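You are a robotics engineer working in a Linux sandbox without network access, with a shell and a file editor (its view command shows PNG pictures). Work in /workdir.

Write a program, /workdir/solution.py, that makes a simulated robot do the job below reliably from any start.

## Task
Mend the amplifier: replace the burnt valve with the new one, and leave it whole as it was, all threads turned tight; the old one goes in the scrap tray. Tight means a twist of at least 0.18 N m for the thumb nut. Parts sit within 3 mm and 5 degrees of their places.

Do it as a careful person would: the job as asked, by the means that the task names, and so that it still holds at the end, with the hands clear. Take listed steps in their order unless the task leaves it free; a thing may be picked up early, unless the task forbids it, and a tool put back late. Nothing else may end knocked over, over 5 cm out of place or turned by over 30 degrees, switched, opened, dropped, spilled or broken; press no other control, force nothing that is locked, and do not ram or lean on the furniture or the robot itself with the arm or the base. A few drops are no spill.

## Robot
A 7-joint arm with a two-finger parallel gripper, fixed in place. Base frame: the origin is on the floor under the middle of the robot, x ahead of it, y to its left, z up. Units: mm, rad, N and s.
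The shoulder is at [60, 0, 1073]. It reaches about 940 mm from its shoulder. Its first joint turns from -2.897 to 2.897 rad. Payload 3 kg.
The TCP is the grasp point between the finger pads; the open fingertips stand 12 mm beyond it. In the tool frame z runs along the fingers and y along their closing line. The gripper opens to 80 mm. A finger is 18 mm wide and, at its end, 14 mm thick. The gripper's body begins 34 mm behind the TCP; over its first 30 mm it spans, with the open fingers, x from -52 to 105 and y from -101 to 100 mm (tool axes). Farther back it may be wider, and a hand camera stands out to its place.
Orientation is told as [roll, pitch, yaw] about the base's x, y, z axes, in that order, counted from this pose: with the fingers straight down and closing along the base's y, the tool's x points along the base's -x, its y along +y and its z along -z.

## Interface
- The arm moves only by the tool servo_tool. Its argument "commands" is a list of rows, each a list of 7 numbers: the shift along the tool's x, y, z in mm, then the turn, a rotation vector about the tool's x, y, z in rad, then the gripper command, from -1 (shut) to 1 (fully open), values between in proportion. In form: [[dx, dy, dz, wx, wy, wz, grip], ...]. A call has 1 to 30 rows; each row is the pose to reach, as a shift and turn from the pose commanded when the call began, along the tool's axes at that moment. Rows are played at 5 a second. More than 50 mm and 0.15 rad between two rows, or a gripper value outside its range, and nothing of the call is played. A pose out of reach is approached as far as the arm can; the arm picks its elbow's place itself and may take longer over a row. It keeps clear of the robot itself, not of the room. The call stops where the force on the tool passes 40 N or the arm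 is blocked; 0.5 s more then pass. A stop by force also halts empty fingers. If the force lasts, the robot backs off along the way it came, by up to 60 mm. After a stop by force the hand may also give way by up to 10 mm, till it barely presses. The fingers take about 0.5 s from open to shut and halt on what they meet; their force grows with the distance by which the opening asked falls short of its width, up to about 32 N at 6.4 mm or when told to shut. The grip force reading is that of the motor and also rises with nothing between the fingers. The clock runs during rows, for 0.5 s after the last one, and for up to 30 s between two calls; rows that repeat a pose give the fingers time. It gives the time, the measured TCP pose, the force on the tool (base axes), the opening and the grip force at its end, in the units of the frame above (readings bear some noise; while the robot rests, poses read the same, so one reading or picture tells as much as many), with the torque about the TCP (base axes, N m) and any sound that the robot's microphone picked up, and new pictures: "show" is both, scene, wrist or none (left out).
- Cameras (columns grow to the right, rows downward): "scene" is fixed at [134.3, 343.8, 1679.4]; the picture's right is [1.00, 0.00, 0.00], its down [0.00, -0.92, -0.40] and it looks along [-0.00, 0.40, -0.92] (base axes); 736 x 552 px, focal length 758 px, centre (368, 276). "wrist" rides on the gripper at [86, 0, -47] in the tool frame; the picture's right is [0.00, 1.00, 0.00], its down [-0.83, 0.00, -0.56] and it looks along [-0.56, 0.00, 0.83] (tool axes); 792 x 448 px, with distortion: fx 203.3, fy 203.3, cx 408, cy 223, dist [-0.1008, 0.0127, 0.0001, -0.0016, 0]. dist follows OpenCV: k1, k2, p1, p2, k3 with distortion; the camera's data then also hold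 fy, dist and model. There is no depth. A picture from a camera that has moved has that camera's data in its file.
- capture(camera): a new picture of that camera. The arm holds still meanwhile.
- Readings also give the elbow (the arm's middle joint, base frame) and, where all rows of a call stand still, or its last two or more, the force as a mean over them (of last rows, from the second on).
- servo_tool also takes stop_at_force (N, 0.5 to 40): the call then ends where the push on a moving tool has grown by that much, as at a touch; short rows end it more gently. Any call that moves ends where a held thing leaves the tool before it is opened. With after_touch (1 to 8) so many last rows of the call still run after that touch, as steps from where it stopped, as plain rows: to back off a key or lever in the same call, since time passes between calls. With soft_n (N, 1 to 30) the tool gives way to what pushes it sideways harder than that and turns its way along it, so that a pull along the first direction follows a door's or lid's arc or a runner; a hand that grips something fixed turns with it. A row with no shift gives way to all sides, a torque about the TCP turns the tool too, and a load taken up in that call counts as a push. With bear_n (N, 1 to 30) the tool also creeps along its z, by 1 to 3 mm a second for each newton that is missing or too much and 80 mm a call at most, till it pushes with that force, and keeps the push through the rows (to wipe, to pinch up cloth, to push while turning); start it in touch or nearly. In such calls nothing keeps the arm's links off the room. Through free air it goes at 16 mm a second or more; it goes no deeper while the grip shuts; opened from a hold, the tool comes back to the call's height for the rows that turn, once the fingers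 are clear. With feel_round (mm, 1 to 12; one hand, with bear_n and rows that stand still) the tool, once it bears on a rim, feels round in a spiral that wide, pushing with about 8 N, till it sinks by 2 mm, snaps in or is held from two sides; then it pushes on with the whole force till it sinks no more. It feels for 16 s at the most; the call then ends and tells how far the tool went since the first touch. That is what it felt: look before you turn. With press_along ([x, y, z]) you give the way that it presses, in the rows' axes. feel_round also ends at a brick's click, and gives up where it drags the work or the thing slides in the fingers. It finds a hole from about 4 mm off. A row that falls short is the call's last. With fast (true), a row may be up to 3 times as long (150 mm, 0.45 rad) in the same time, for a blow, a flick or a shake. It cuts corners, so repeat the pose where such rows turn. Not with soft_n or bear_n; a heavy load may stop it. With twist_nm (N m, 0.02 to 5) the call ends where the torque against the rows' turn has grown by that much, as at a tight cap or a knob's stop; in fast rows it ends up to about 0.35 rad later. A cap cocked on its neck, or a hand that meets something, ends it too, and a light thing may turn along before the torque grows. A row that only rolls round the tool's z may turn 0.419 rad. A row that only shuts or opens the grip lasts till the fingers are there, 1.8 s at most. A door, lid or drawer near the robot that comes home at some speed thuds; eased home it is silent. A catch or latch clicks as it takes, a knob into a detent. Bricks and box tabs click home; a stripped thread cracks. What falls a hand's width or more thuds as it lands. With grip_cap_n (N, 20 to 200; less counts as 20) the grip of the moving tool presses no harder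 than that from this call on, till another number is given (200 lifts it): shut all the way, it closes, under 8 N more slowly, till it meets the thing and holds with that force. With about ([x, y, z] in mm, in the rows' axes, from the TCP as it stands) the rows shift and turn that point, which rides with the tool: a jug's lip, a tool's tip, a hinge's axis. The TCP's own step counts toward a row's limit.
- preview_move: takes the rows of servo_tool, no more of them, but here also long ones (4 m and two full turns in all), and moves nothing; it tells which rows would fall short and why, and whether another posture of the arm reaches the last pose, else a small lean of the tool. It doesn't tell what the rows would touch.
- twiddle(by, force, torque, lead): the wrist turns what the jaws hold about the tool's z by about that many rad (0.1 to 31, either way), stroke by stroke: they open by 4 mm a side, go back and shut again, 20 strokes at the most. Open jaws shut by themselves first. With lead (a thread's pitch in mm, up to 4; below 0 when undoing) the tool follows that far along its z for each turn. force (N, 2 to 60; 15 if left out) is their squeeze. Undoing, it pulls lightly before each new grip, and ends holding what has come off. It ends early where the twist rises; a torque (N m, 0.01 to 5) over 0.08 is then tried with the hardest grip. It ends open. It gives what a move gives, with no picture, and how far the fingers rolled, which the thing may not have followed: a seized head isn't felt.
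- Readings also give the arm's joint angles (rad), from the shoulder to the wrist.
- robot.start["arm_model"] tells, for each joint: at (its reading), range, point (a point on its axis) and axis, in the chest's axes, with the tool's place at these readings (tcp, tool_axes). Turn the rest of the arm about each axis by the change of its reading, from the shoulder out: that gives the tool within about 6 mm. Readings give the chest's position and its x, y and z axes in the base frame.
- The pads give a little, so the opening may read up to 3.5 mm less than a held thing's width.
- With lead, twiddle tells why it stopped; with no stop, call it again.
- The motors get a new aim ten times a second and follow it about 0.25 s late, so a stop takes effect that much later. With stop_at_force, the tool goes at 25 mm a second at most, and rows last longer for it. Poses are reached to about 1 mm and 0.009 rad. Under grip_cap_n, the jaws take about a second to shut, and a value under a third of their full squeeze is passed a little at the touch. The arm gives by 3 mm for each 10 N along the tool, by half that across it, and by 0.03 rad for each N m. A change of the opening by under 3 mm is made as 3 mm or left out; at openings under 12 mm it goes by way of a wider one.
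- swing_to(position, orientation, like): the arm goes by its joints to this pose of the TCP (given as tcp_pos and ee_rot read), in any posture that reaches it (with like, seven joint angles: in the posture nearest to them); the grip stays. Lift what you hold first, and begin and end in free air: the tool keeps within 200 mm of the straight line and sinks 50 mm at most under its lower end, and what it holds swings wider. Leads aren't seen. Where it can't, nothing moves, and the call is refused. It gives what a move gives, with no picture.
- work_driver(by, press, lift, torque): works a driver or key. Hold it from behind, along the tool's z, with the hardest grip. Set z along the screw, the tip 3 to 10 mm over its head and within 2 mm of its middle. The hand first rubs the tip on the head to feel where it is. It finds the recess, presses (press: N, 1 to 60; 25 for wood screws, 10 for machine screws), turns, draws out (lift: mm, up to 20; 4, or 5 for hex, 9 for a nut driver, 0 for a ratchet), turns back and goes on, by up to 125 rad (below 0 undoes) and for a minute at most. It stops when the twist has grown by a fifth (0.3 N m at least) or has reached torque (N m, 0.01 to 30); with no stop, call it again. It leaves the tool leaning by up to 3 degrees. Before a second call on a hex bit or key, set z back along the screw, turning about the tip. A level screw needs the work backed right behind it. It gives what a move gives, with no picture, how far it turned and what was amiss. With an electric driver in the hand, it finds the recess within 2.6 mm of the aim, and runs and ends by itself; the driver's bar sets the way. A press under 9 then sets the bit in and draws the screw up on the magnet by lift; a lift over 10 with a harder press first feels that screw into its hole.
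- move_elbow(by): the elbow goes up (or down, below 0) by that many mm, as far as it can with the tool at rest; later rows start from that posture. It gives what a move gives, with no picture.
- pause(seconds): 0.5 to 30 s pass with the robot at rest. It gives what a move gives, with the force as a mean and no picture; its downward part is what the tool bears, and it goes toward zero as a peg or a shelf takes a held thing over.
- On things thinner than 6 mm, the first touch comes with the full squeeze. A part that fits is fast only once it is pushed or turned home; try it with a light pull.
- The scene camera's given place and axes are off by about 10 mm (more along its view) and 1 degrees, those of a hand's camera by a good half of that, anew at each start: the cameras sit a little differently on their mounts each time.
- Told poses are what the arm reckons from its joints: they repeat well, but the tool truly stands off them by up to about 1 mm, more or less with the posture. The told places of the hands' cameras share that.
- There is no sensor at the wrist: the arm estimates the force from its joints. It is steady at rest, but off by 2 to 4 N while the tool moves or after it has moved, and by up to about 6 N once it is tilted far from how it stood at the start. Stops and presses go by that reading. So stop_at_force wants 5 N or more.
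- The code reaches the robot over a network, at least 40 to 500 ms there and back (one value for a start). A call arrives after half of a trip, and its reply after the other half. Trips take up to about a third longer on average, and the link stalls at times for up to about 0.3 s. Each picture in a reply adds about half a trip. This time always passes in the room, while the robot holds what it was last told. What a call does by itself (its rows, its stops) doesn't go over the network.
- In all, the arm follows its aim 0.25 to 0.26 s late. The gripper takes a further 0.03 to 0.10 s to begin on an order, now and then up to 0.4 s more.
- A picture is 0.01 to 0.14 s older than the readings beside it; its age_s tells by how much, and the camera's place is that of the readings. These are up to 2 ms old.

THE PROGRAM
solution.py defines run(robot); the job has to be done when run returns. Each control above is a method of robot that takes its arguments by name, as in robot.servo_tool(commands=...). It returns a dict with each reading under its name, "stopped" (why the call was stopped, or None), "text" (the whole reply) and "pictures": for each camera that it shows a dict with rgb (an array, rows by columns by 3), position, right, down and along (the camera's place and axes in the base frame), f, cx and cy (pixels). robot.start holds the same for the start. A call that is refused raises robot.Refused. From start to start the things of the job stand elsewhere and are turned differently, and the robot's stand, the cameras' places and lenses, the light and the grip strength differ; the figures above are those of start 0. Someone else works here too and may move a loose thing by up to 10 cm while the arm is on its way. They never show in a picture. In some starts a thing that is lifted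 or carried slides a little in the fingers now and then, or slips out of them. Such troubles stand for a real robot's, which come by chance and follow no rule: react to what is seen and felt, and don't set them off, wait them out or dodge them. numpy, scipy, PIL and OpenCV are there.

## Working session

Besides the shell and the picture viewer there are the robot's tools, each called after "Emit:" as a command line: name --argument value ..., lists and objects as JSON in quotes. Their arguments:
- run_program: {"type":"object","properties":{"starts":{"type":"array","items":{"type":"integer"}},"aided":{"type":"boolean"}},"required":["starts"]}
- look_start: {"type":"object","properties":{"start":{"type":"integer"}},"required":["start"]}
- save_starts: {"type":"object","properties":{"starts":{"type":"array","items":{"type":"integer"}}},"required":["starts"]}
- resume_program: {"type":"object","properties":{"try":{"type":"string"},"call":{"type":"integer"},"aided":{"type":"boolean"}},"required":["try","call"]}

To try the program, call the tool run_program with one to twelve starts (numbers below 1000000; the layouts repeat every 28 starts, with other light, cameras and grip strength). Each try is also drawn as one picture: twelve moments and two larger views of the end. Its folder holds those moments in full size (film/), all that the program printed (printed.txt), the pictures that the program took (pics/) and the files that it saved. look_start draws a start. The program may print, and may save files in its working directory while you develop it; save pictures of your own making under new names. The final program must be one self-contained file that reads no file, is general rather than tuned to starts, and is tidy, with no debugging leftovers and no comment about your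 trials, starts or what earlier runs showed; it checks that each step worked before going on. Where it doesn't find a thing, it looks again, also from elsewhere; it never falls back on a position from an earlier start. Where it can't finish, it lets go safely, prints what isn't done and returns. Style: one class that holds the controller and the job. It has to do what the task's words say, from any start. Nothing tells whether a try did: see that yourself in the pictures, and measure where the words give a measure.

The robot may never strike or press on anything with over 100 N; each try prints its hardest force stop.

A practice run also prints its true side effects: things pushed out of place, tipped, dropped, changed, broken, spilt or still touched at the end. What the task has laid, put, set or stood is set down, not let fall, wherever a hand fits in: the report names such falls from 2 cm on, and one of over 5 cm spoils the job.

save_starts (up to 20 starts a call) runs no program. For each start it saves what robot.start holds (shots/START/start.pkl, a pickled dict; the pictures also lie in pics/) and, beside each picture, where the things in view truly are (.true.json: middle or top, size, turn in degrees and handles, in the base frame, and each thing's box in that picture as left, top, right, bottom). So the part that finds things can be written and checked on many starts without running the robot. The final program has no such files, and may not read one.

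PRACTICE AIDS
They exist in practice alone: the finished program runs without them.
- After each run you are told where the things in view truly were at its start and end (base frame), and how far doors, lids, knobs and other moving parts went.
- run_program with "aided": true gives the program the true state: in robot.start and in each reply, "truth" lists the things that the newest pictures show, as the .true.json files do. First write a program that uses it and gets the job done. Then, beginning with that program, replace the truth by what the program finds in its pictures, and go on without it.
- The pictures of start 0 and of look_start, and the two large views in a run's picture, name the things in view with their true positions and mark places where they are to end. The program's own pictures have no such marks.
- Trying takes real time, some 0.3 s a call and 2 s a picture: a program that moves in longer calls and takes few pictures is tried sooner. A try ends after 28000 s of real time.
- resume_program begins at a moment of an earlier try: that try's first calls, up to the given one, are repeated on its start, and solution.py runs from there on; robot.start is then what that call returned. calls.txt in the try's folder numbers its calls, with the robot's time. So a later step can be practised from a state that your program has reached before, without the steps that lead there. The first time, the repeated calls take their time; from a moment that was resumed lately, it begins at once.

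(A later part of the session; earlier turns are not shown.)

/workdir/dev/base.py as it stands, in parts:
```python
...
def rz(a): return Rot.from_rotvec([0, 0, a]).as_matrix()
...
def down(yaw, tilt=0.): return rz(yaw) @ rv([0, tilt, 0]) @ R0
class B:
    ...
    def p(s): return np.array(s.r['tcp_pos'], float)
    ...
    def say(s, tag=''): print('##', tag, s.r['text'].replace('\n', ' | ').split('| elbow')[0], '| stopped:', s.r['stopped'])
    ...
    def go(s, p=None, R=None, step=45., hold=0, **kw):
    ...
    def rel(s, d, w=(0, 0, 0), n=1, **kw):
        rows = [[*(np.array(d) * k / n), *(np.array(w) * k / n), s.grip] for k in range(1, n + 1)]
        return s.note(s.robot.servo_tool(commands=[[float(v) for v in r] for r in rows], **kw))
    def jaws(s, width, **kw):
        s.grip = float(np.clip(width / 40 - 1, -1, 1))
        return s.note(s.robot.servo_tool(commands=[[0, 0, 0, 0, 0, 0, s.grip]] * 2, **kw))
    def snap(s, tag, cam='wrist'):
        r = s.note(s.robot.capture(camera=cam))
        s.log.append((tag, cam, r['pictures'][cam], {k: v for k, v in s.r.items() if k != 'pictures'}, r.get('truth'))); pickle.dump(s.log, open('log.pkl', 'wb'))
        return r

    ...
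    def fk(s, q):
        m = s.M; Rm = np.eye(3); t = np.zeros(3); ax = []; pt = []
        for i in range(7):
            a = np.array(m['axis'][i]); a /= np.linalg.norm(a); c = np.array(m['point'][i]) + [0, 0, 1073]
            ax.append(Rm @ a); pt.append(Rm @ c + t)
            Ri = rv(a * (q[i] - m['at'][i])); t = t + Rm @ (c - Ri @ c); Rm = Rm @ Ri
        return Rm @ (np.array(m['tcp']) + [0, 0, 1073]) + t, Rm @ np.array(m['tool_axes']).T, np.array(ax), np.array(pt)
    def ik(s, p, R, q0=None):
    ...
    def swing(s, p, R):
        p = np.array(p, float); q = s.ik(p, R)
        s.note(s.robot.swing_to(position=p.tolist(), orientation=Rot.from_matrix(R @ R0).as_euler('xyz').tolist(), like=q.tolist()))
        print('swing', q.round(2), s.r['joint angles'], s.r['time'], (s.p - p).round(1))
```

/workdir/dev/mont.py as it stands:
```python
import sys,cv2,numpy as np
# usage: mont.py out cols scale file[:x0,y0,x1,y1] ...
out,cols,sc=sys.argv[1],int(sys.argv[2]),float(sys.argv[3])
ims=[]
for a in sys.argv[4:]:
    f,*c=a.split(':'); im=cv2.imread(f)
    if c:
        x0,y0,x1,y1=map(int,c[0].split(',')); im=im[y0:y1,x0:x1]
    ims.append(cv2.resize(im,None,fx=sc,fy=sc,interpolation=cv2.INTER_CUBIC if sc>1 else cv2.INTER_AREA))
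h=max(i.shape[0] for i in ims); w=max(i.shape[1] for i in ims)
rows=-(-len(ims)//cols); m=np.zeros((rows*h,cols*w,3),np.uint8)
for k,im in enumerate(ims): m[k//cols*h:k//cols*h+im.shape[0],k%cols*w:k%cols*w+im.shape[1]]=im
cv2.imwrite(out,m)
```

Emit:
resume_program --try "007_start0" --call 42 --aided true

```text
start 0: the program ran to its end; ended at 336 s after 31 calls; force stops 0; side effects: none; picture: runs/008_start0/film.png
truly, at the start (base frame, mm): valve cage middle [40.0, 706.0, 844.0], turned 0.0 degrees; rectifier middle [4.0, 706.0, 828.0], turned 0.0 degrees; new valve middle [122.0, 600.0, 755.0], turned -27.0 degrees; thumb nut middle [40.0, 706.0, 898.0], turned 0.0 degrees; burnt valve middle [76.0, 706.0, 833.0], turned 0.0 degrees; scrap top [295.0, 753.0, 744.0], turned 0.0 degrees; valve holder middle [260.0, 608.0, 749.0], turned 0.0 degrees; machine head middle [527.0, 579.0, 764.0], turned -8.0 degrees
truly, at the end (base frame, mm): valve cage middle [200.0, 521.0, 786.0], turned 0.0 degrees; rectifier middle [4.0, 706.0, 828.0], turned 0.0 degrees; new valve middle [122.0, 600.0, 755.0], turned -27.0 degrees; thumb nut middle [9.0, 569.0, 748.0], turned -77.0 degrees; burnt valve middle [295.0, 730.0, 789.0], turned 0.0 degrees; scrap top [295.0, 753.0, 744.0], turned 0.0 degrees; amplifier chassis middle [40.0, 740.0, 821.0], turned 0.0 degrees; valve holder middle [260.0, 608.0, 749.0], turned 0.0 degrees; scrap tray middle [295.0, 753.0, 755.0], turned 0.0 degrees; leaflet middle [177.0, 962.0, 873.0], turned -2.0 degrees
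01] | grip_width: 27.6 | grasp_force: 32.4 | joint angles: [1.637, 0.742, -0.106, 1.548, 0.094, 0.855, 1.494]  | stopped: None
## 3 time: 303.8 | tcp_pos: [76.0, 706.3, 860.9] | ee_rot: [0.004, -0.002, 0.002] | force: [0.9, -4.1, 7.9] | moment: [-0.2, 0.03, -0.06] | grip_width: 27.6 | grasp_force: 31.6 | joint angles: [1.637, 0.733, -0.108, 1.546, 0.094, 0.864, 1.494]  | stopped: None
## 4 time: 305.1 | tcp_pos: [76.0, 705.9, 860.7] | ee_rot: [0.004, -0.002, 0.002] | force: [2.2, 0.8, 2.1] | moment: [0.2, 0.08, 0.07] | grip_width: 27.6 | grasp_force: 32.3 | joint angles: [1.637, 0.731, -0.108, 1.548, 0.093, 0.864, 1.494]  | stopped: None
## 5 time: 306.4 | tcp_pos: [76.0, 706.1, 863.2] | ee_rot: [0.002, -0.002, 0.002] | force: [1.4, 0.5, 0.0] | moment: [0.19, -0.12, -0.02] | grip_width: 27.6 | grasp_force: 32.3 | joint angles: [1.637, 0.728, -0.108, 1.546, 0.093, 0.869, 1.494]  | stopped: None
## 6 time: 307.7 | tcp_pos: [75.7, 705.9, 865.1] | ee_rot: [0.002, -0.002, 0.002] | force: [0.6, 0.9, -0.5] | moment: [0.11, -0.08, 0.0] | grip_width: 27.6 | grasp_force: 31.8 | joint angles: [1.637, 0.724, -0.108, 1.548, 0.093, 0.873, 1.494]  | stopped: None
## 7 time: 309.0 | tcp_pos: [75.9, 706.1, 867.1] | ee_rot: [0.002, -0.002, 0.002] | force: [1.4, 0.6, 0.3] | moment: [-0.09, 0.1, -0.03] | grip_width: 27.6 | grasp_force: 32.2 | joint angles: [1.637, 0.723, -0.108, 1.548, 0.093, 0.874, 1.496]  | stopped: None
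{'name': 'burnt valve', 'centre': [76.0, 706.0, 982.0], 'size': [32.0, 32.0, 91.0], 'yaw': 0.0, 'tilt': 0, 'foot_top_z': [936.0, 1027.0]}
##  time: 317.7 | tcp_pos: [295.3, 730.6, 807.8] | ee_rot: [-0.002, 0.0, 0.002] | force: [0.9, 0.2, 1.4] | moment: [0.1, 0.0, 0.06] | grip_width: 27.6 | grasp_force: 31.9 | joint angles: [1.354, 1.052, -0.15, 1.112, 0.155, 0.99, 1.192]  | stopped: stopped in row 8: the force on the tool changed by as much as was asked; the commanded pose now lies on the row's line, as far along as the tool got
{'name': 'burnt valve', 'centre': [296.0, 730.0, 790.0], 'size': [32.0, 32.0, 91.0], 'yaw': 0.0, 'tilt': 0, 'foot_top_z': [744.0, 835.0]}
{'name': 'burnt valve', 'centre': [295.0, 730.0, 789.0], 'size': [32.0, 32.0, 91.0], 'yaw': 0.0, 'tilt': 0, 'foot_top_z': [744.0, 835.0]}
##  time: 335.4 | tcp_pos: [100.4, 679.6, 860.3] | ee_rot: [-0.009, -0.002, 2.593] | force: [-0.1, 0.3, 1.8] | moment: [0.28, -0.2, -0.07] | grip_width: 80.1 | grasp_force: 0.0 | joint angles: [1.269, 0.675, 0.279, 1.681, -0.243, 0.812, -0.937]  | stopped: None
```

```bash
cd /workdir; head -7 runs/008_start0/printed.txt | cut -c1-220; F=($(ls runs/008_start0/pics/*wrist.png | tail -6)); python3 dev/mont.py v/a.jpg 3 1.6 ${F[0]}:200,60,600,448 ${F[1]}:200,60,600,448 ${F[2]}:200,60,600,448 ${F[3]}:200,60,600,448 ${F[4]}:200,0,600,388 ${F[5]}:200,0,600,388
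```

```text
##  time: 295.7 | tcp_pos: [75.8, 706.5, 850.9] | ee_rot: [0.005, -0.002, 0.005] | force: [1.1, -0.2, 2.2] | moment: [0.2, 0.05, 0.02] | grip_width: 50.0 | grasp_force: 0.0 | joint angles: [1.637, 0.749, -0.106, 1.546, 0
##  time: 298.3 | tcp_pos: [75.8, 706.2, 850.9] | ee_rot: [0.002, -0.002, 0.002] | force: [1.1, 0.9, 1.2] | mean force: [1.09, 0.79, 1.26] | moment: [0.1, 0.0, -0.05] | grip_width: 27.6 | grasp_force: 31.7 | joint angles
## 0 time: 299.7 | tcp_pos: [75.8, 706.1, 850.9] | ee_rot: [0.002, -0.002, 0.002] | force: [1.1, 1.8, -3.6] | moment: [0.18, -0.01, -0.04] | grip_width: 27.6 | grasp_force: 32.2 | joint angles: [1.637, 0.747, -0.106, 1.5
## 1 time: 301.0 | tcp_pos: [75.8, 706.1, 851.0] | ee_rot: [0.004, -0.002, 0.002] | force: [1.1, 1.6, -9.2] | moment: [0.17, 0.0, -0.03] | grip_width: 27.6 | grasp_force: 31.7 | joint angles: [1.637, 0.747, -0.106, 1.55,
## 2 time: 302.4 | tcp_pos: [75.8, 706.1, 853.9] | ee_rot: [0.002, -0.002, 0.002] | force: [0.8, 1.4, -9.5] | moment: [-0.09, -0.13, 0.01] | grip_width: 27.6 | grasp_force: 32.4 | joint angles: [1.637, 0.742, -0.106, 1.5
## 3 time: 303.8 | tcp_pos: [76.0, 706.3, 860.9] | ee_rot: [0.004, -0.002, 0.002] | force: [0.9, -4.1, 7.9] | moment: [-0.2, 0.03, -0.06] | grip_width: 27.6 | grasp_force: 31.6 | joint angles: [1.637, 0.733, -0.108, 1.54
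## 4 time: 305.1 | tcp_pos: [76.0, 705.9, 860.7] | ee_rot: [0.004, -0.002, 0.002] | force: [2.2, 0.8, 2.1] | moment: [0.2, 0.08, 0.07] | grip_width: 27.6 | grasp_force: 32.3 | joint angles: [1.637, 0.731, -0.108, 1.548, 
```

View /workdir/v/a.jpg

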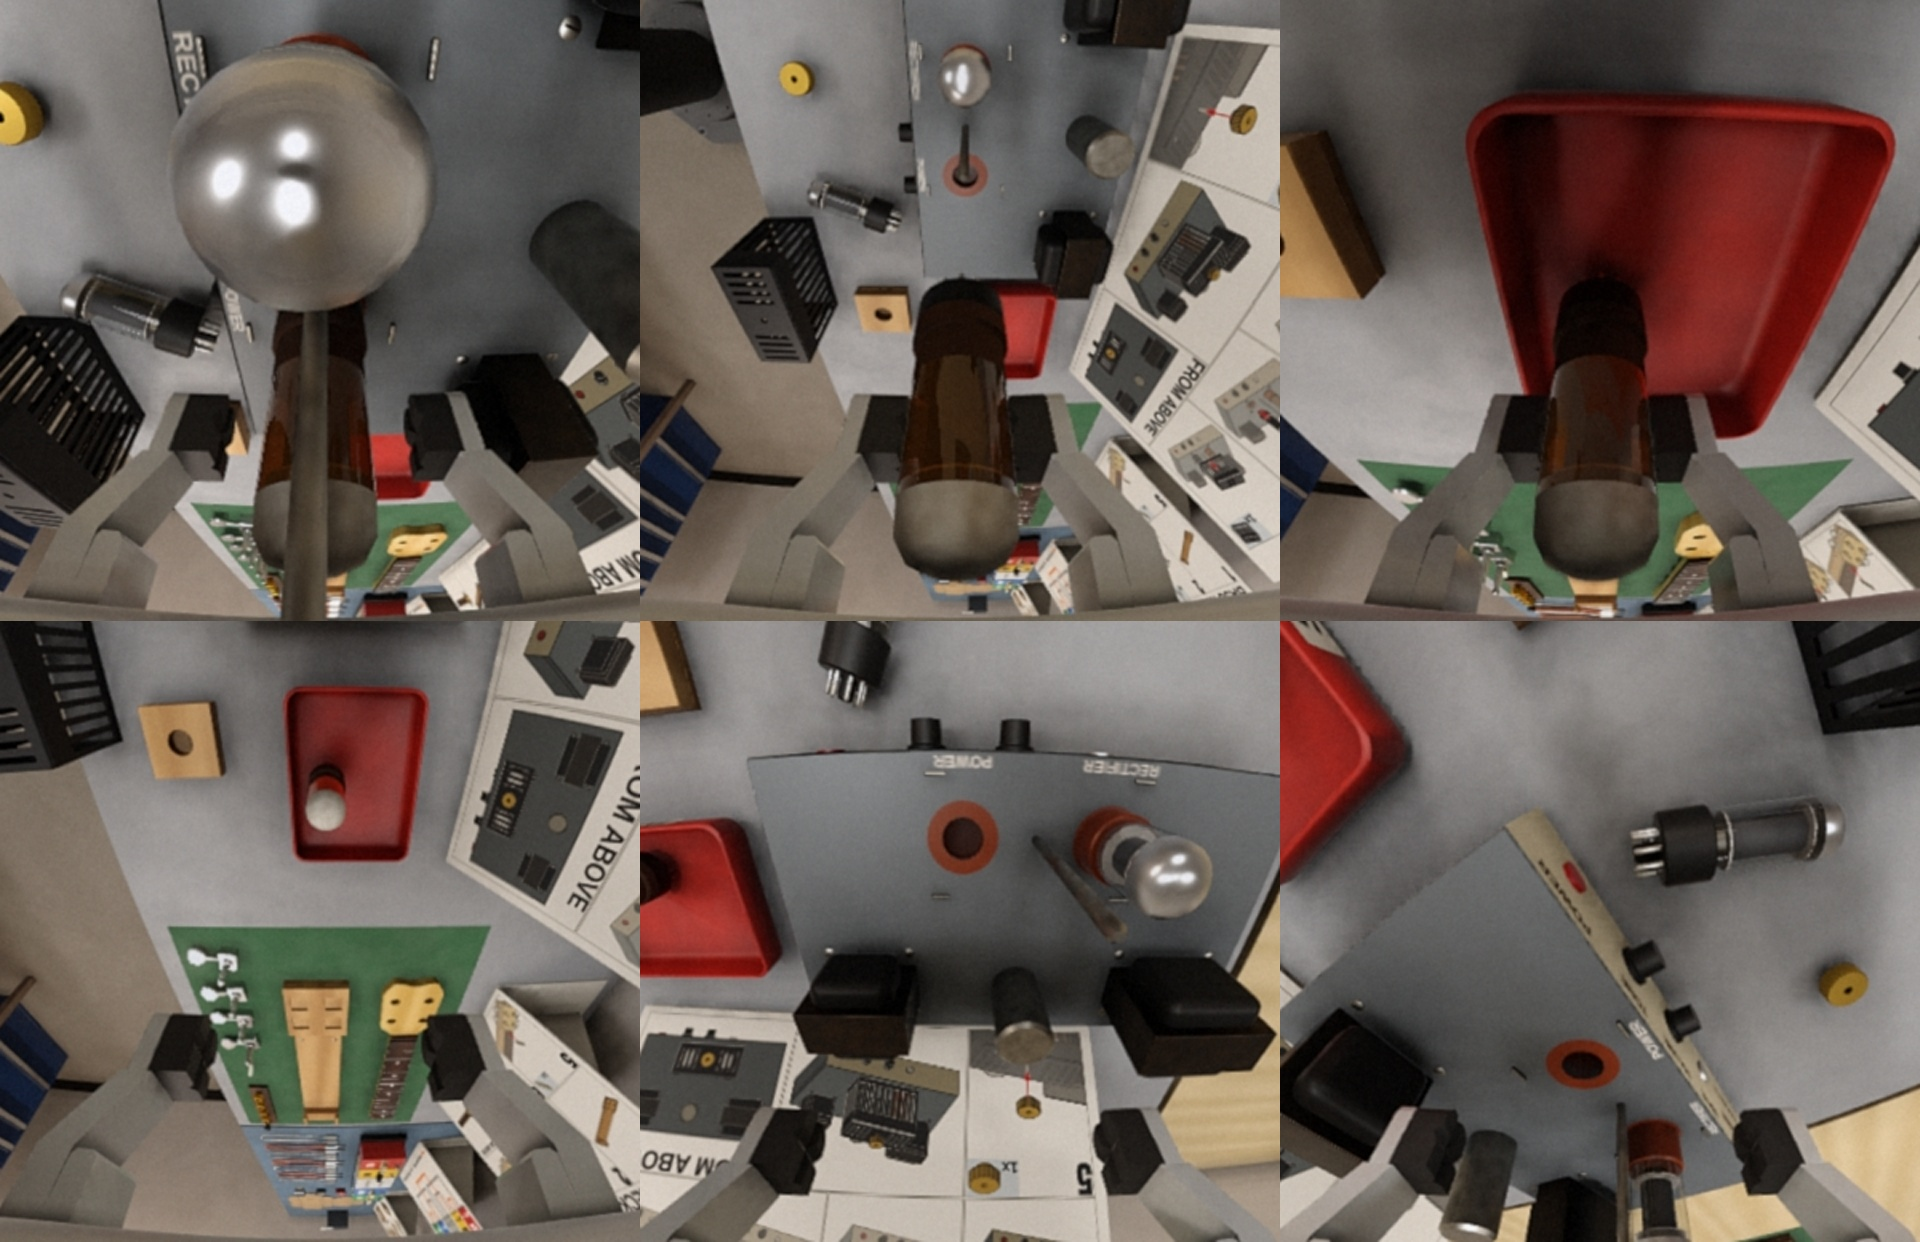

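```bash
cd /workdir; cat > dev/ikstudy.py <<'EOF'
import sys,json; sys.path.insert(0,'dev')
from base import *
b=B.__new__(B)
lim=np.array(b.M['range'])
def side(az,elev):
    # tool z points toward the valve, coming from azimuth az, from elev above the horizontal; camera on top
    h=np.array([np.cos(az),np.sin(az),0]); z=-(h*np.cos(elev)+np.array([0,0,np.sin(elev)]))
    x=-h*np.sin(elev)+np.array([0,0,np.cos(elev)]); return np.array([x,np.cross(z,x),z]).T
rng=np.random.default_rng(0)
def sols(p,R):
    out=[]; az=math.atan2(p[1],p[0]-60)
    for q0 in ([az,.5,0,1.8,1.5,1.5,-2.3],[az,.5,0,1.8,1.5,1.5,.7],[az,.5,0,1.8,-1.5,1.5,-2.3],[az,.5,0,1.8,-1.5,1.5,.7],[az,.5,0,2.2,0,0,-.8]):
        q=b.ik(p,R,q0); pp,RR,ax,pt=b.fk(q)
        if np.linalg.norm(pp-p)<2 and np.linalg.norm(RR-R)<.02:
            out.append((np.minimum(q-lim[:,0],lim[:,1]-q).min(),pt[4][2],q))
    return out
for i in range(28):
    t={o['name']:o for o in json.load(open(f'shots/{i}/pics/000_scene.true.json'))['things']}
    c=np.array(t['burnt valve']['centre']); yaw=np.radians(t['valve cage']['yaw']); p=np.r_[c[:2],850]
    base=rz(-yaw)@(np.array([60,0,0])-np.r_[c[:2],0])
    s=f'{i:2d} base {base[:2].round()} '
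    for a in (-150,-120,-90,-60,-40,-20,0,20):
        S=[x for x in sols(p,side(yaw+np.radians(a),np.radians(5))) if x[1]>840]
        if S:
            m=max(S,key=lambda x:x[0]); s+=f'| {a}: {m[0]:.2f} {m[1]:.0f} '
        else: s+=f'| {a}:    -     '
    print(s,flush=True)
EOF
time python3 dev/ikstudy.py
```

```text
 0 base [ -16. -706.] | -150: 0.85 941 | -120: 0.48 952 | -90:    -     | -60: 0.56 952 | -40: 0.90 944 | -20: 0.75 936 | 0: 0.50 926 | 20:    -     
 1 base [ 317. -513.] | -150: 0.81 941 | -120: 1.03 948 | -90: 0.54 954 | -60: 0.04 926 | -40: 0.24 956 | -20: 0.70 953 | 0: 0.99 949 | 20: 0.92 944 
 2 base [ -66. -656.] | -150: 0.97 946 | -120: 0.37 954 | -90:    -     | -60: 0.64 952 | -40: 0.97 946 | -20: 0.83 939 | 0: 0.62 933 | 20:    -     
 3 base [ 267. -564.] | -150: 0.82 940 | -120: 1.02 948 | -90: 0.40 955 | -60:    -     | -40: 0.39 955 | -20: 0.83 951 | 0: 0.98 946 | 20: 0.83 940 
 4 base [ 174. -496.] | -150: 0.99 949 | -120: 0.67 954 | -90: 0.29 956 | -60: 0.12 902 | -40: 0.53 955 | -20: 0.68 953 | 0: 0.89 950 | 20: 0.98 947 
 5 base [ 474. -396.] | -150: 0.57 935 | -120: 0.88 942 | -90: 0.96 950 | -60: 0.28 956 | -40:    -     | -20: 0.28 956 | 0: 0.73 952 | 20: 1.02 947 
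 6 base [  16. -514.] | -150: 0.76 952 | -120: 0.51 955 | -90: 0.18 914 | -60: 0.48 955 | -40: 0.63 954 | -20: 0.82 951 | 0: 1.01 948 | 20: 0.87 946 
 7 base [ 366. -513.] | -150: 0.71 937 | -120: 0.96 945 | -90: 0.62 953 | -60: 0.02 914 | -40: 0.16 956 | -20: 0.61 953 | 0: 1.02 948 | 20: 0.90 942 
 8 base [ -66. -556.] | -150: 0.80 951 | -120: 0.35 955 | -90: 0.02 954 | -60: 0.67 954 | -40: 0.84 951 | -20: 1.01 947 | 0: 0.87 944 | 20: 0.69 942 
 9 base [ 231. -414.] | -150: 0.95 950 | -120: 0.62 954 | -90: 0.38 956 | -60: 0.26 914 | -40: 0.33 956 | -20: 0.46 955 | 0: 0.64 953 | 20: 0.85 951 
10 base [ 267. -564.] | -150: 0.82 940 | -120: 1.02 948 | -90: 0.40 955 | -60:    -     | -40: 0.39 955 | -20: 0.83 951 | 0: 0.98 946 | 20: 0.83 940 
11 base [ 367. -564.] | -150: 0.61 932 | -120: 0.89 942 | -90: 0.58 952 | -60:    -     | -40: 0.21 956 | -20: 0.67 951 | 0: 0.93 945 | 20: 0.79 938 
12 base [ 132. -464.] | -150: 0.82 951 | -120: 0.53 955 | -90: 0.23 956 | -60: 0.20 896 | -40: 0.43 955 | -20: 0.60 954 | 0: 0.80 951 | 20: 1.03 949 
13 base [ 416. -514.] | -150: 0.56 931 | -120: 0.87 941 | -90: 0.70 951 | -60: 0.02 955 | -40: 0.08 955 | -20: 0.54 953 | 0: 0.97 947 | 20: 0.86 941 
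14 base [ 324. -546.] | -150: 0.75 938 | -120: 0.98 946 | -90: 0.53 954 | -60:    -     | -40: 0.26 956 | -20: 0.72 952 | 0: 0.99 946 | 20: 0.85 941 
15 base [ 317. -464.] | -150: 0.88 944 | -120: 0.92 949 | -90: 0.61 954 | -60: 0.11 911 | -40: 0.19 956 | -20: 0.65 954 | 0: 0.83 951 | 20: 1.01 947 
16 base [ -66. -656.] | -150: 0.97 946 | -120: 0.37 954 | -90:    -     | -60: 0.64 952 | -40: 0.97 946 | -20: 0.83 939 | 0: 0.62 933 | 20:    -     
17 base [ 214. -556.] | -150: 0.92 944 | -120: 0.90 951 | -90: 0.31 956 | -60: 0.03 907 | -40: 0.48 955 | -20: 0.87 951 | 0: 1.00 946 | 20: 0.85 942 
18 base [ 224. -546.] | -150: 0.92 944 | -120: 0.89 951 | -90: 0.34 955 | -60: 0.04 910 | -40: 0.46 955 | -20: 0.85 952 | 0: 1.02 947 | 20: 0.88 943 
19 base [ 366. -513.] | -150: 0.71 937 | -120: 0.96 945 | -90: 0.62 953 | -60: 0.02 914 | -40: 0.16 956 | -20: 0.61 953 | 0: 1.02 948 | 20: 0.90 942 
20 base [ 166. -664.] | -150: 0.78 937 | -120: 0.90 950 | -90: 0.15 956 | -60: 0.19 956 | -40: 0.65 951 | -20: 0.92 944 | 0: 0.77 937 | 20: 0.52 928 
21 base [ 267. -664.] | -150: 0.61 930 | -120: 0.88 943 | -90: 0.34 955 | -60: 0.03 955 | -40: 0.49 953 | -20: 0.90 945 | 0: 0.76 936 | 20: 0.52 926 
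22 base [ 224. -446.] | -150: 1.00 949 | -120: 0.67 953 | -90: 0.43 956 | -60: 0.19 913 | -40: 0.39 956 | -20: 0.55 955 | 0: 0.73 952 | 20: 0.96 949 
23 base [ 374. -496.] | -150: 0.72 937 | -120: 0.97 945 | -90: 0.67 953 | -60: 0.02 910 | -40: 0.12 956 | -20: 0.58 954 | 0: 0.99 949 | 20: 0.93 944 
24 base [ 474. -396.] | -150: 0.57 935 | -120: 0.88 942 | -90: 0.96 950 | -60: 0.28 956 | -40:    -     | -20: 0.28 956 | 0: 0.73 952 | 20: 1.02 947 
25 base [ 367. -564.] | -150: 0.61 932 | -120: 0.89 942 | -90: 0.58 952 | -60:    -     | -40: 0.21 956 | -20: 0.67 951 | 0: 0.93 945 | 20: 0.79 938 
26 base [ 231. -564.] | -150: 0.88 942 | -120: 0.95 950 | -90: 0.33 955 | -60: 0.02 910 | -40: 0.46 955 | -20: 0.90 951 | 0: 0.98 946 | 20: 0.84 941 
27 base [ 367. -564.] | -150: 0.61 932 | -120: 0.89 942 | -90: 0.58 952 | -60:    -     | -40: 0.21 956 | -20: 0.67 951 | 0: 0.93 945 | 20: 0.79 938 
real	0m38.988s
user	0m38.907s
sys	0m0.108s
```

```bash
cd /workdir; cat >> dev/base.py <<'EOF'
def side(az, elev):
    h=np.array([np.cos(az),np.sin(az),0]); z=-(h*np.cos(elev)+np.array([0,0,np.sin(elev)]))
    x=-h*np.sin(elev)+np.array([0,0,np.cos(elev)]); return np.array([x,np.cross(z,x),z]).T
EOF
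cat > dev/e5.py <<'EOF'
def run(robot):
    b = B(robot)
    v = np.array([122., 600, 755]); a = np.radians(-117); A = np.array([np.cos(a), np.sin(a), 0])
    R = down(a + np.pi)
    b.go(v + [0, 0, 200], R); b.jaws(50)
    g = v + A * 15
    b.go(g + [0, 0, 60], R); b.snap('pre'); b.go(g + [0, 0, 20], R); b.go(g + [0, 0, 1], R, step=5, stop_at_force=6); b.say(); b.snap('pre2'); b.jaws(0); b.say(); b.snap('held0')
    b.go(g + [0, 0, 250], R); b.snap('held'); print(b.truth['new valve'])
    R = side(0, 0); p = np.array([260., 608, 1000])
    b.go([260, 560, 1000]);
    q = b.ik(p, R, [1.3, .5, 0, 1.8, 1.5, 1.5, -2.3]); print(q, b.fk(q)[0]); q = b.ik(p, R, [1.3, .5, 0, 1.8, -1.5, 1.5, .7]); print(q, b.fk(q)[0])
    b.swing(p, R); b.snap('side'); b.snap('side', 'scene'); print(b.truth['new valve'])
    b.go([260, 608, 840], R); b.say(); b.snap('over'); print(b.truth['new valve'])
    b.go([260, 608, 795], R, step=5, stop_at_force=6); b.say(); b.snap('in'); b.snap('side', 'scene'); print(b.truth['new valve'])
    b.jaws(60); b.rel([0, 0, -50], n=2); b.snap('out'); print(b.truth['new valve'])
    b.go(b.p + [0, 0, 200]); b.swing([260, 608, 1000], down(1.2)); b.go([260, 608, 880]); b.snap('top')
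EOF
cat dev/base.py dev/e5.py > solution.py
```

```text
(no output)
```

Emit:
run_program --starts '[0]' --aided true

```text
start 0: the program ran to its end; ended at 38 s after 27 calls; force stops 0; side effects: va valve on the floor; picture: runs/009_start0/film.png
truly, at the start (base frame, mm): valve cage middle [40.0, 706.0, 844.0], turned 0.0 degrees; rectifier middle [4.0, 706.0, 828.0], turned 0.0 degrees; new valve middle [122.0, 600.0, 755.0], turned -27.0 degrees; thumb nut middle [40.0, 706.0, 898.0], turned 0.0 degrees; burnt valve middle [76.0, 706.0, 833.0], turned 0.0 degrees; scrap top [295.0, 753.0, 744.0], turned 0.0 degrees; valve holder middle [260.0, 608.0, 749.0], turned 0.0 degrees; machine head middle [527.0, 579.0, 764.0], turned -8.0 degrees
truly, at the end (base frame, mm): valve cage middle [40.0, 706.0, 844.0], turned 0.0 degrees; rectifier middle [4.0, 706.0, 828.0], turned 0.0 degrees; thumb nut middle [40.0, 706.0, 898.0], turned 0.0 degrees; burnt valve middle [76.0, 706.0, 833.0], turned 0.0 degrees; scrap top [295.0, 753.0, 744.0], turned 0.0 degrees; valve holder middle [260.0, 608.0, 749.0], turned 0.0 degrees; scrap tray middle [295.0, 753.0, 755.0], turned 0.0 degrees; amplifier chassis middle [40.0, 740.0, 821.0], turned 0.0 degrees; machine head middle [536.0, 580.0, 764.0], turned -10.0 degrees; leaflet middle [177.0, 962.0, 873.0], turned -2.0 degrees; machine head middle [600.0, 579.0, 764.0], turned 5.0 degrees; machine head middle [665.0, 579.0, 764.0], turned -4.0 degrees
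003, 1.1] | force: [-0.2, 1.9, -0.4] | moment: [0.07, -0.15, 0.2] | grip_width: 50.0 | grasp_force: 0.0 | joint angles: [1.342, 0.667, 0.124, 2.026, -0.178, 0.456, 0.501]  | stopped: None
##  time: 11.7 | tcp_pos: [115.5, 586.7, 755.7] | ee_rot: [0.0, -0.004, 1.098] | force: [-1.2, 1.2, 0.2] | mean force: [-0.43, 1.71, -0.13] | moment: [0.19, -0.2, 0.09] | grip_width: 26.9 | grasp_force: 31.7 | joint angles: [1.342, 0.667, 0.124, 2.026, -0.178, 0.456, 0.501]  | stopped: None
{'name': 'new valve', 'centre': [122.0, 599.0, 1005.0], 'size': [32.0, 32.0, 91.0], 'yaw': -32.0, 'tilt': 92, 'foot_top_z': [983.0, 1027.0]}
[ 9.24492314e-01  9.56490630e-01 -1.32681187e-03  1.17260624e+00
  1.19091035e+00  2.10806293e+00  9.06380192e-01] [ 260.  608. 1000.]
[9.22673764e-01 9.56456960e-01 1.67513466e-03 1.17274588e+00
 1.18899547e+00 2.10688647e+00 9.06795659e-01] [ 260.  608. 1000.]
swing [0.92 0.96 0.   1.17 1.19 2.11 0.91] [0.901, 0.96, 0.038, 1.168, 1.166, 2.098, 0.913] 19.8 [0.1 0.  0. ]
{'name': 'new valve', 'centre': [260.0, 608.0, 987.0], 'size': [32.0, 32.0, 91.0], 'yaw': -22.0, 'tilt': 2, 'foot_top_z': [941.0, 1033.0]}
##  time: 22.8 | tcp_pos: [260.6, 607.8, 839.7] | ee_rot: [1.651, 1.567, 1.646] | force: [1.8, -1.4, -0.8] | moment: [0.18, -0.1, -0.33] | grip_width: 26.9 | grasp_force: 32.3 | joint angles: [0.895, 1.314, 0.065, 0.925, 1.087, 2.035, 0.803]  | stopped: None
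{'name': 'new valve', 'centre': [260.0, 608.0, 826.0], 'size': [32.0, 32.0, 91.0], 'yaw': -23.0, 'tilt': 2, 'foot_top_z': [780.0, 872.0]}
##  time: 25.9 | tcp_pos: [261.5, 613.1, 819.8] | ee_rot: [0.749, 1.545, 0.749] | force: [0.4, -3.3, -0.8] | moment: [0.29, -0.01, -0.52] | grip_width: 26.9 | grasp_force: 31.6 | joint angles: [0.899, 1.398, 0.075, 0.813, 1.072, 2.032, 0.812]  | stopped: stopped in row 8: the arm was blocked (hand on something outside); the commanded pose is now the measured one
{'name': 'new valve', 'centre': [261.0, 613.0, 806.0], 'size': [32.0, 32.0, 91.0], 'yaw': -23.0, 'tilt': 3, 'foot_top_z': [760.0, 853.0]}
{'name': 'new valve', 'centre': [279.0, 425.0, 370.0], 'size': [32.0, 32.0, 91.0], 'yaw': 87.0, 'tilt': 113, 'foot_top_z': [336.0, 403.0]}
swing [ 1.25  0.34  0.01  1.79 -0.    1.01  0.05] [1.257, 0.34, -0.005, 1.798, 0.005, 1.002, 0.045] 35.7 [ 0.  -0.1 -0.1]
```

```bash
cd /workdir; F=($(ls runs/009_start0/pics/*wrist.png | tail -9)); S=($(ls runs/009_start0/pics/*scene.png)); python3 dev/mont.py v/a.jpg 3 1.3 ${F[0]}:170,20,630,448 ${F[1]}:170,20,630,448 ${F[3]}:170,20,630,448 ${F[5]}:170,20,630,448 ${F[6]}:170,20,630,448 ${S[2]}:276,120,736,548
```

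```text
(no output)
```

View /workdir/v/a.jpg

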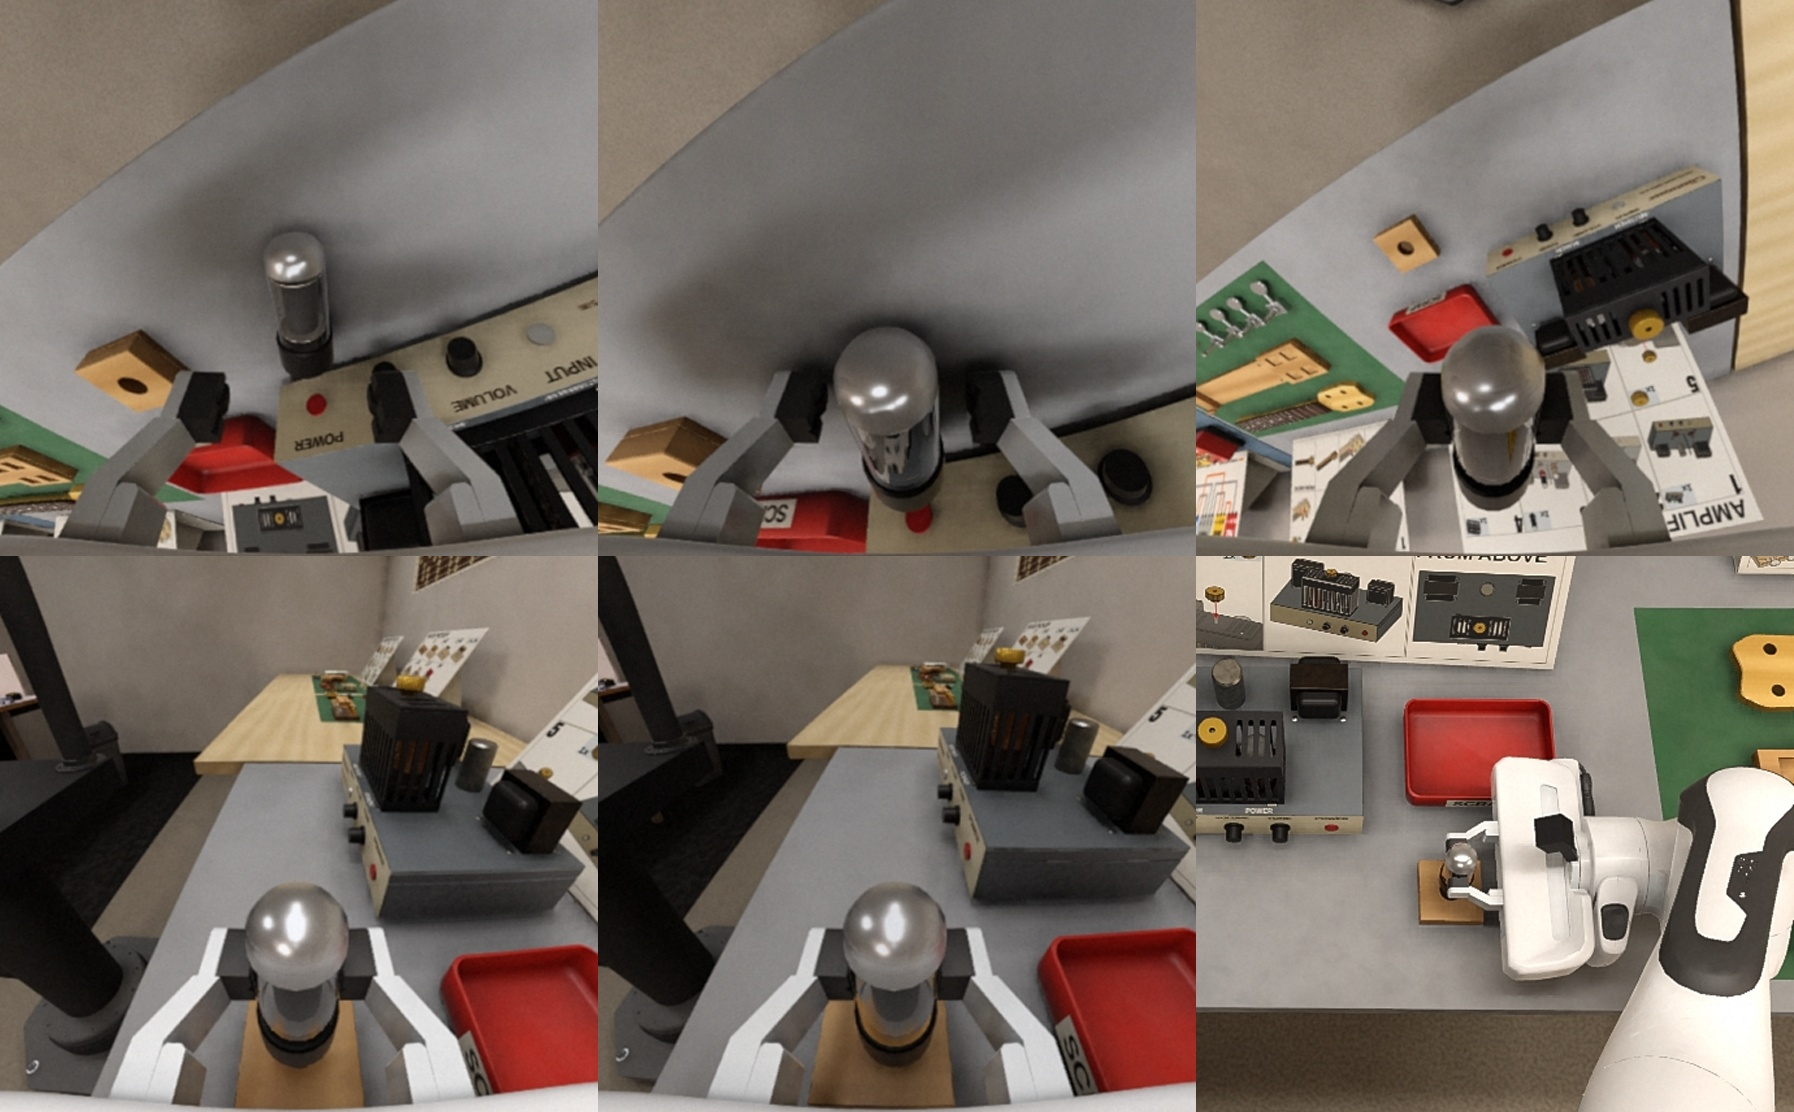

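```bash
cd /workdir; cat > dev/cam.py <<'EOF'
import pickle, glob, numpy as np, cv2
from scipy.spatial.transform import Rotation as Rot
from scipy.optimize import least_squares
def rv(v): return Rot.from_rotvec(v).as_matrix()
class V:
    def __init__(s, pic, d=np.zeros(6)):
        s.pic = pic; s.rgb = pic['rgb']; s.R0 = Rot.from_matrix(np.array([pic['right'], pic['down'], pic['along']]).T).as_matrix(); s.p0 = np.array(pic['position'])
        s.K = np.array([[pic['f'], 0, pic['cx']], [0, pic.get('fy', pic['f']), pic['cy']], [0, 0, 1.]]); s.dist = np.array(pic.get('dist', np.zeros(5)), float); s.set(d)
    def set(s, d): s.R = s.R0 @ rv(d[:3]); s.p = s.p0 + s.R0 @ d[3:6]
    def proj(s, P):
        c = (np.atleast_2d(P) - s.p) @ s.R; x = c[:, 0] / c[:, 2]; y = c[:, 1] / c[:, 2]; r = x * x + y * y; k1, k2, p1, p2, k3 = s.dist
        f = 1 + r * (k1 + r * (k2 + r * k3))
        return np.c_[(x * f + 2 * p1 * x * y + p2 * (r + 2 * x * x)) * s.K[0, 0] + s.K[0, 2], (y * f + p1 * (r + 2 * y * y) + 2 * p2 * x * y) * s.K[1, 1] + s.K[1, 2]]
    def norm(s, uv):
        n = cv2.undistortPointsIter(np.array(uv, float).reshape(-1, 1, 2), s.K, s.dist, None, None, (3, 60, 1e-9)).reshape(-1, 2); return np.c_[n, np.ones(len(n))]
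    def ray(s, uv): return s.norm(uv) @ s.R.T
    def hit(s, uv, z): d = s.ray(uv); return s.p + d * ((z - s.p[2]) / d[:, 2])[:, None]
def load(*runs):
    out = []
    for r in runs:
        for e in pickle.load(open(glob.glob(f'runs/{r}_*/log.pkl')[0], 'rb')):
            if e[1] == 'wrist': v = V(e[2]); v.tag = f'{r} {e[0]}'; v.r = e[3]; v.truth = e[4]; out.append(v)
    return out
EOF
cat > dev/ba.py <<'EOF'
import sys; sys.path.insert(0,'dev')
from cam import *
vs=load('004','007','008','009')
for k,v in enumerate(vs): print(k,v.tag,end='; ')
sift=cv2.SIFT_create(contrastThreshold=.02,enable_precise_upscale=True)
F=[]
for v in vs:
    g=cv2.cvtColor(v.rgb,cv2.COLOR_RGB2GRAY); kp,d=sift.detectAndCompute(g,None); F.append((v.norm([k.pt for k in kp]),d))
M=[]
for i in range(len(vs)):
  for j in range(i):
    if np.linalg.norm(vs[i].p-vs[j].p)<30: continue
    m=[a for a,b in cv2.BFMatcher().knnMatch(F[i][1],F[j][1],2) if a.distance<.7*b.distance]
    if len(m)>10: M.append((i,j,F[i][0][[a.queryIdx for a in m]],F[j][0][[a.trainIdx for a in m]]))
def res(d):
    for v in vs: v.set(d)
    o=[]
    for i,j,a,b in M:
        A=a@vs[i].R.T; B=b@vs[j].R.T; A/=np.linalg.norm(A,axis=1)[:,None]; B/=np.linalg.norm(B,axis=1)[:,None]; t=vs[j].p-vs[i].p
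        o.append(203*(np.cross(A,B)@t)/np.sqrt((np.cross(A,t)**2).sum(1)+(np.cross(B,t)**2).sum(1)))
    return np.concatenate(o)
d=np.zeros(6)
for f in (3,1,.4):
    d=least_squares(res,d,loss='cauchy',f_scale=f,x_scale=[.01]*3+[3]*3).x; r=res(d); print(f,len(r),np.median(abs(r)),np.degrees(d[:3]),d[3:])
np.save('dev/d0.npy',d)
EOF
time python3 dev/ba.py
```

```text
0 004 a; 1 004 b; 2 004 c; 3 004 d; 4 004 e; 5 007 nut in hand; 6 007 nut; 7 007 stud; 8 007 cage; 9 007 cage up; 10 007 cage down; 11 007 open1; 12 007 open2; 13 008 pre; 14 008 in hand; 15 008 tray; 16 008 tray2; 17 008 socket; 18 008 socket2; 19 009 pre; 20 009 pre2; 21 009 held0; 22 009 held; 23 009 side; 24 009 over; 25 009 in; 26 009 out; 27 009 top; 3 20063 5.300756568027823 [ 0.01360277  0.65739643 -0.0672403 ] [ 3.21335623 -4.05773085  6.77785541]
1 20063 5.3053005340861885 [ 0.0994709   0.68920724 -0.18657776] [ 3.09332374 -3.18334838  6.83690207]
0.4 20063 5.279995568148869 [ 0.10476939  0.683717   -0.19771432] [ 3.15712539 -3.12184399  6.87046725]
real	0m19.687s
user	0m33.105s
sys	0m0.883s
```

```bash
cd /workdir; cat >> dev/cam.py <<'EOF'
def rect(v, o, ex, ey, xr, yr, sc, grid=10):
    xs = np.arange(xr[0], xr[1], 1 / sc); ys = np.arange(yr[1], yr[0], -1 / sc); X, Y = np.meshgrid(xs, ys)
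    P = np.array(o, float) + X.reshape(-1, 1) * np.array(ex, float) + Y.reshape(-1, 1) * np.array(ey, float)
    uv = v.proj(P).astype(np.float32); im = cv2.remap(v.rgb, uv[:, 0].reshape(X.shape), uv[:, 1].reshape(X.shape), cv2.INTER_CUBIC)[..., ::-1]
    im = (255 * (im / 255.) ** .65).astype(np.uint8).copy(); ov = im.copy()
    if grid:
        for x in range(-(-xr[0] // grid) * grid, xr[1], grid):
            u = int(round((x - xr[0]) * sc)); cv2.line(ov, (u, 0), (u, im.shape[0]), (0, 255, 255), 1)
            if x % (2 * grid) == 0: cv2.putText(im, str(x), (u + 1, 10), 0, .38, (0, 0, 255), 1)
        for y in range(-(-yr[0] // grid) * grid, yr[1], grid):
            u = int(round((yr[1] - y) * sc)); cv2.line(ov, (0, u), (im.shape[1], u), (0, 255, 255), 1)
            if y % (2 * grid) == 0: cv2.putText(im, str(y), (0, u - 1), 0, .38, (0, 0, 255), 1)
        im = cv2.addWeighted(im, .8, ov, .2, 0)
    return im
EOF
python3 - <<'EOF'
import sys; sys.path.insert(0,'dev')
from cam import *
vs=load('004','007','008','009'); d=np.load('dev/d0.npy')
for v in vs: v.set(d)
a=rect(vs[17],[40,706,798],[1,0,0],[0,1,0],(-150,150),(-80,130),4)
b=rect(vs[25],[40+135,706,740],[0,1,0],[0,0,1],(-80,130),(-5,205),4)
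cv2.imwrite('v/a.jpg',np.hstack([a,b]))
EOF
```

```text
(no output)
```

View /workdir/v/a.jpg

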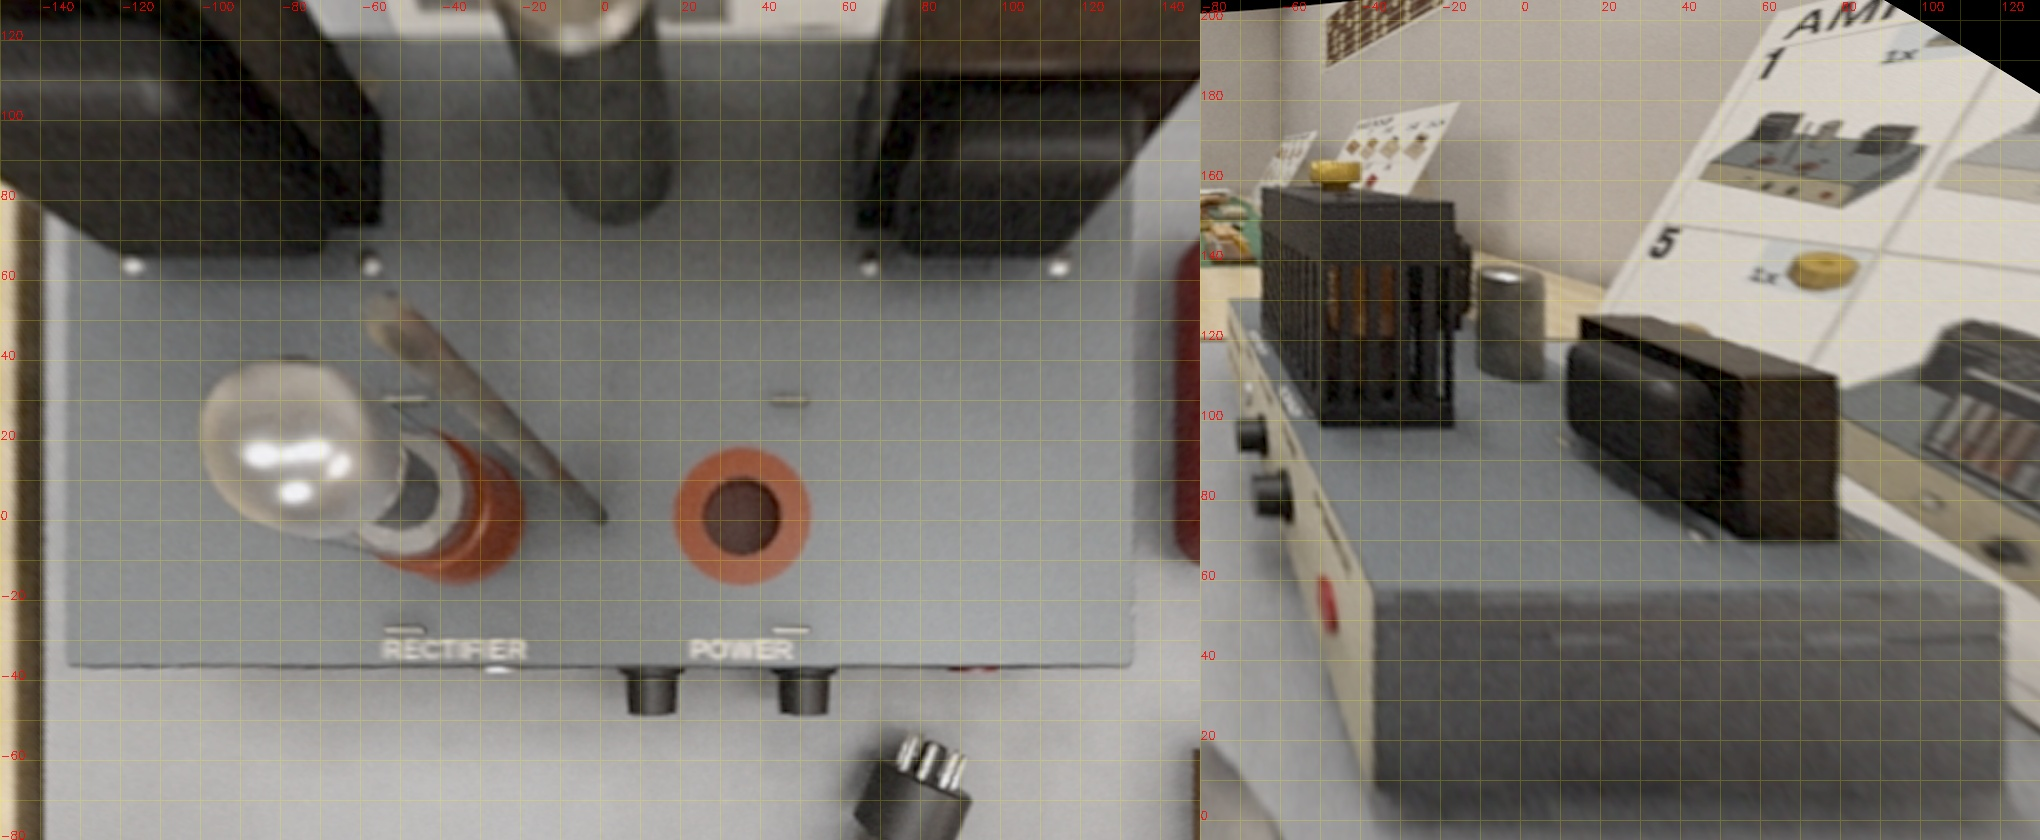

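```bash
cd /workdir; cat > dev/e6.py <<'EOF'
def lie(a, e, dip=0.):
    # valve top points to azimuth a
    return rz(a) @ rv([0, np.pi / 2 + dip, 0]) @ side(np.pi, e)
def run(robot):
    b = B(robot); b.grip = 1; R = down(0)
    b.go([40, 706, 875], R, stop_at_force=6); b.jaws(0)
    b.go([40, 706, 895], R, step=10); b.go([40, 706, 1010], R)
    b.go([-75, 560, 1010], R); b.go([-75, 560, 840], R); b.go([-75, 560, 810], R, step=5, stop_at_force=6); b.jaws(80); b.go([-75, 560, 1000], R)
    e = np.radians(8); R = side(np.radians(-40), e); p = np.array([76, 706, 852.])
    b.swing(p - R[:, 2] * 60 + [0, 0, 130], R); b.jaws(40)
    b.go(p - R[:, 2] * 60, R); b.snap('pre'); b.go(p, R, step=5, stop_at_force=8); b.say(); b.go(p, R); b.say(); b.jaws(0); b.say(); b.snap('held'); b.snap('held', 'scene')
    b.go(p + [0, 0, 20], R, step=2); b.say(); b.snap('up'); print(b.truth['burnt valve'])
    b.go(p + [0, 0, 150], R); 
    R = lie(np.pi, e, .035); g = np.array([275, 753, 759.])
    b.swing(g + [0, 0, 250], R); b.go(g + [0, 0, 25], R); b.go(g - [0, 0, 5], R, step=5, stop_at_force=6); b.say(); b.snap('tray'); print(b.truth['burnt valve'])
    b.jaws(45); b.go(g + [0, 0, 250], R); b.snap('tray2'); print(b.truth['burnt valve'])
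    v = np.array([122., 600, 755]); a = np.radians(-117); A = np.array([np.cos(a), np.sin(a), -.035]); R = lie(a, e, .035)
    g = v + A * 19
    b.swing(g + [0, 0, 250], R); b.go(g + [0, 0, 30], R); b.go(g, R, step=5, stop_at_force=8); b.say(); b.jaws(0); b.say(); b.go(g + [0, 0, 250], R); b.snap('new held')
    R = side(np.radians(-40), e)
    b.swing(p + [0, 0, 150], R); b.go(p + [0, 0, 25], R); b.go(p + [0, 0, 18], R); b.say(); b.snap('over'); print(b.truth['new valve'])
EOF
cat dev/base.py dev/e6.py > solution.py
```

```text
(no output)
```

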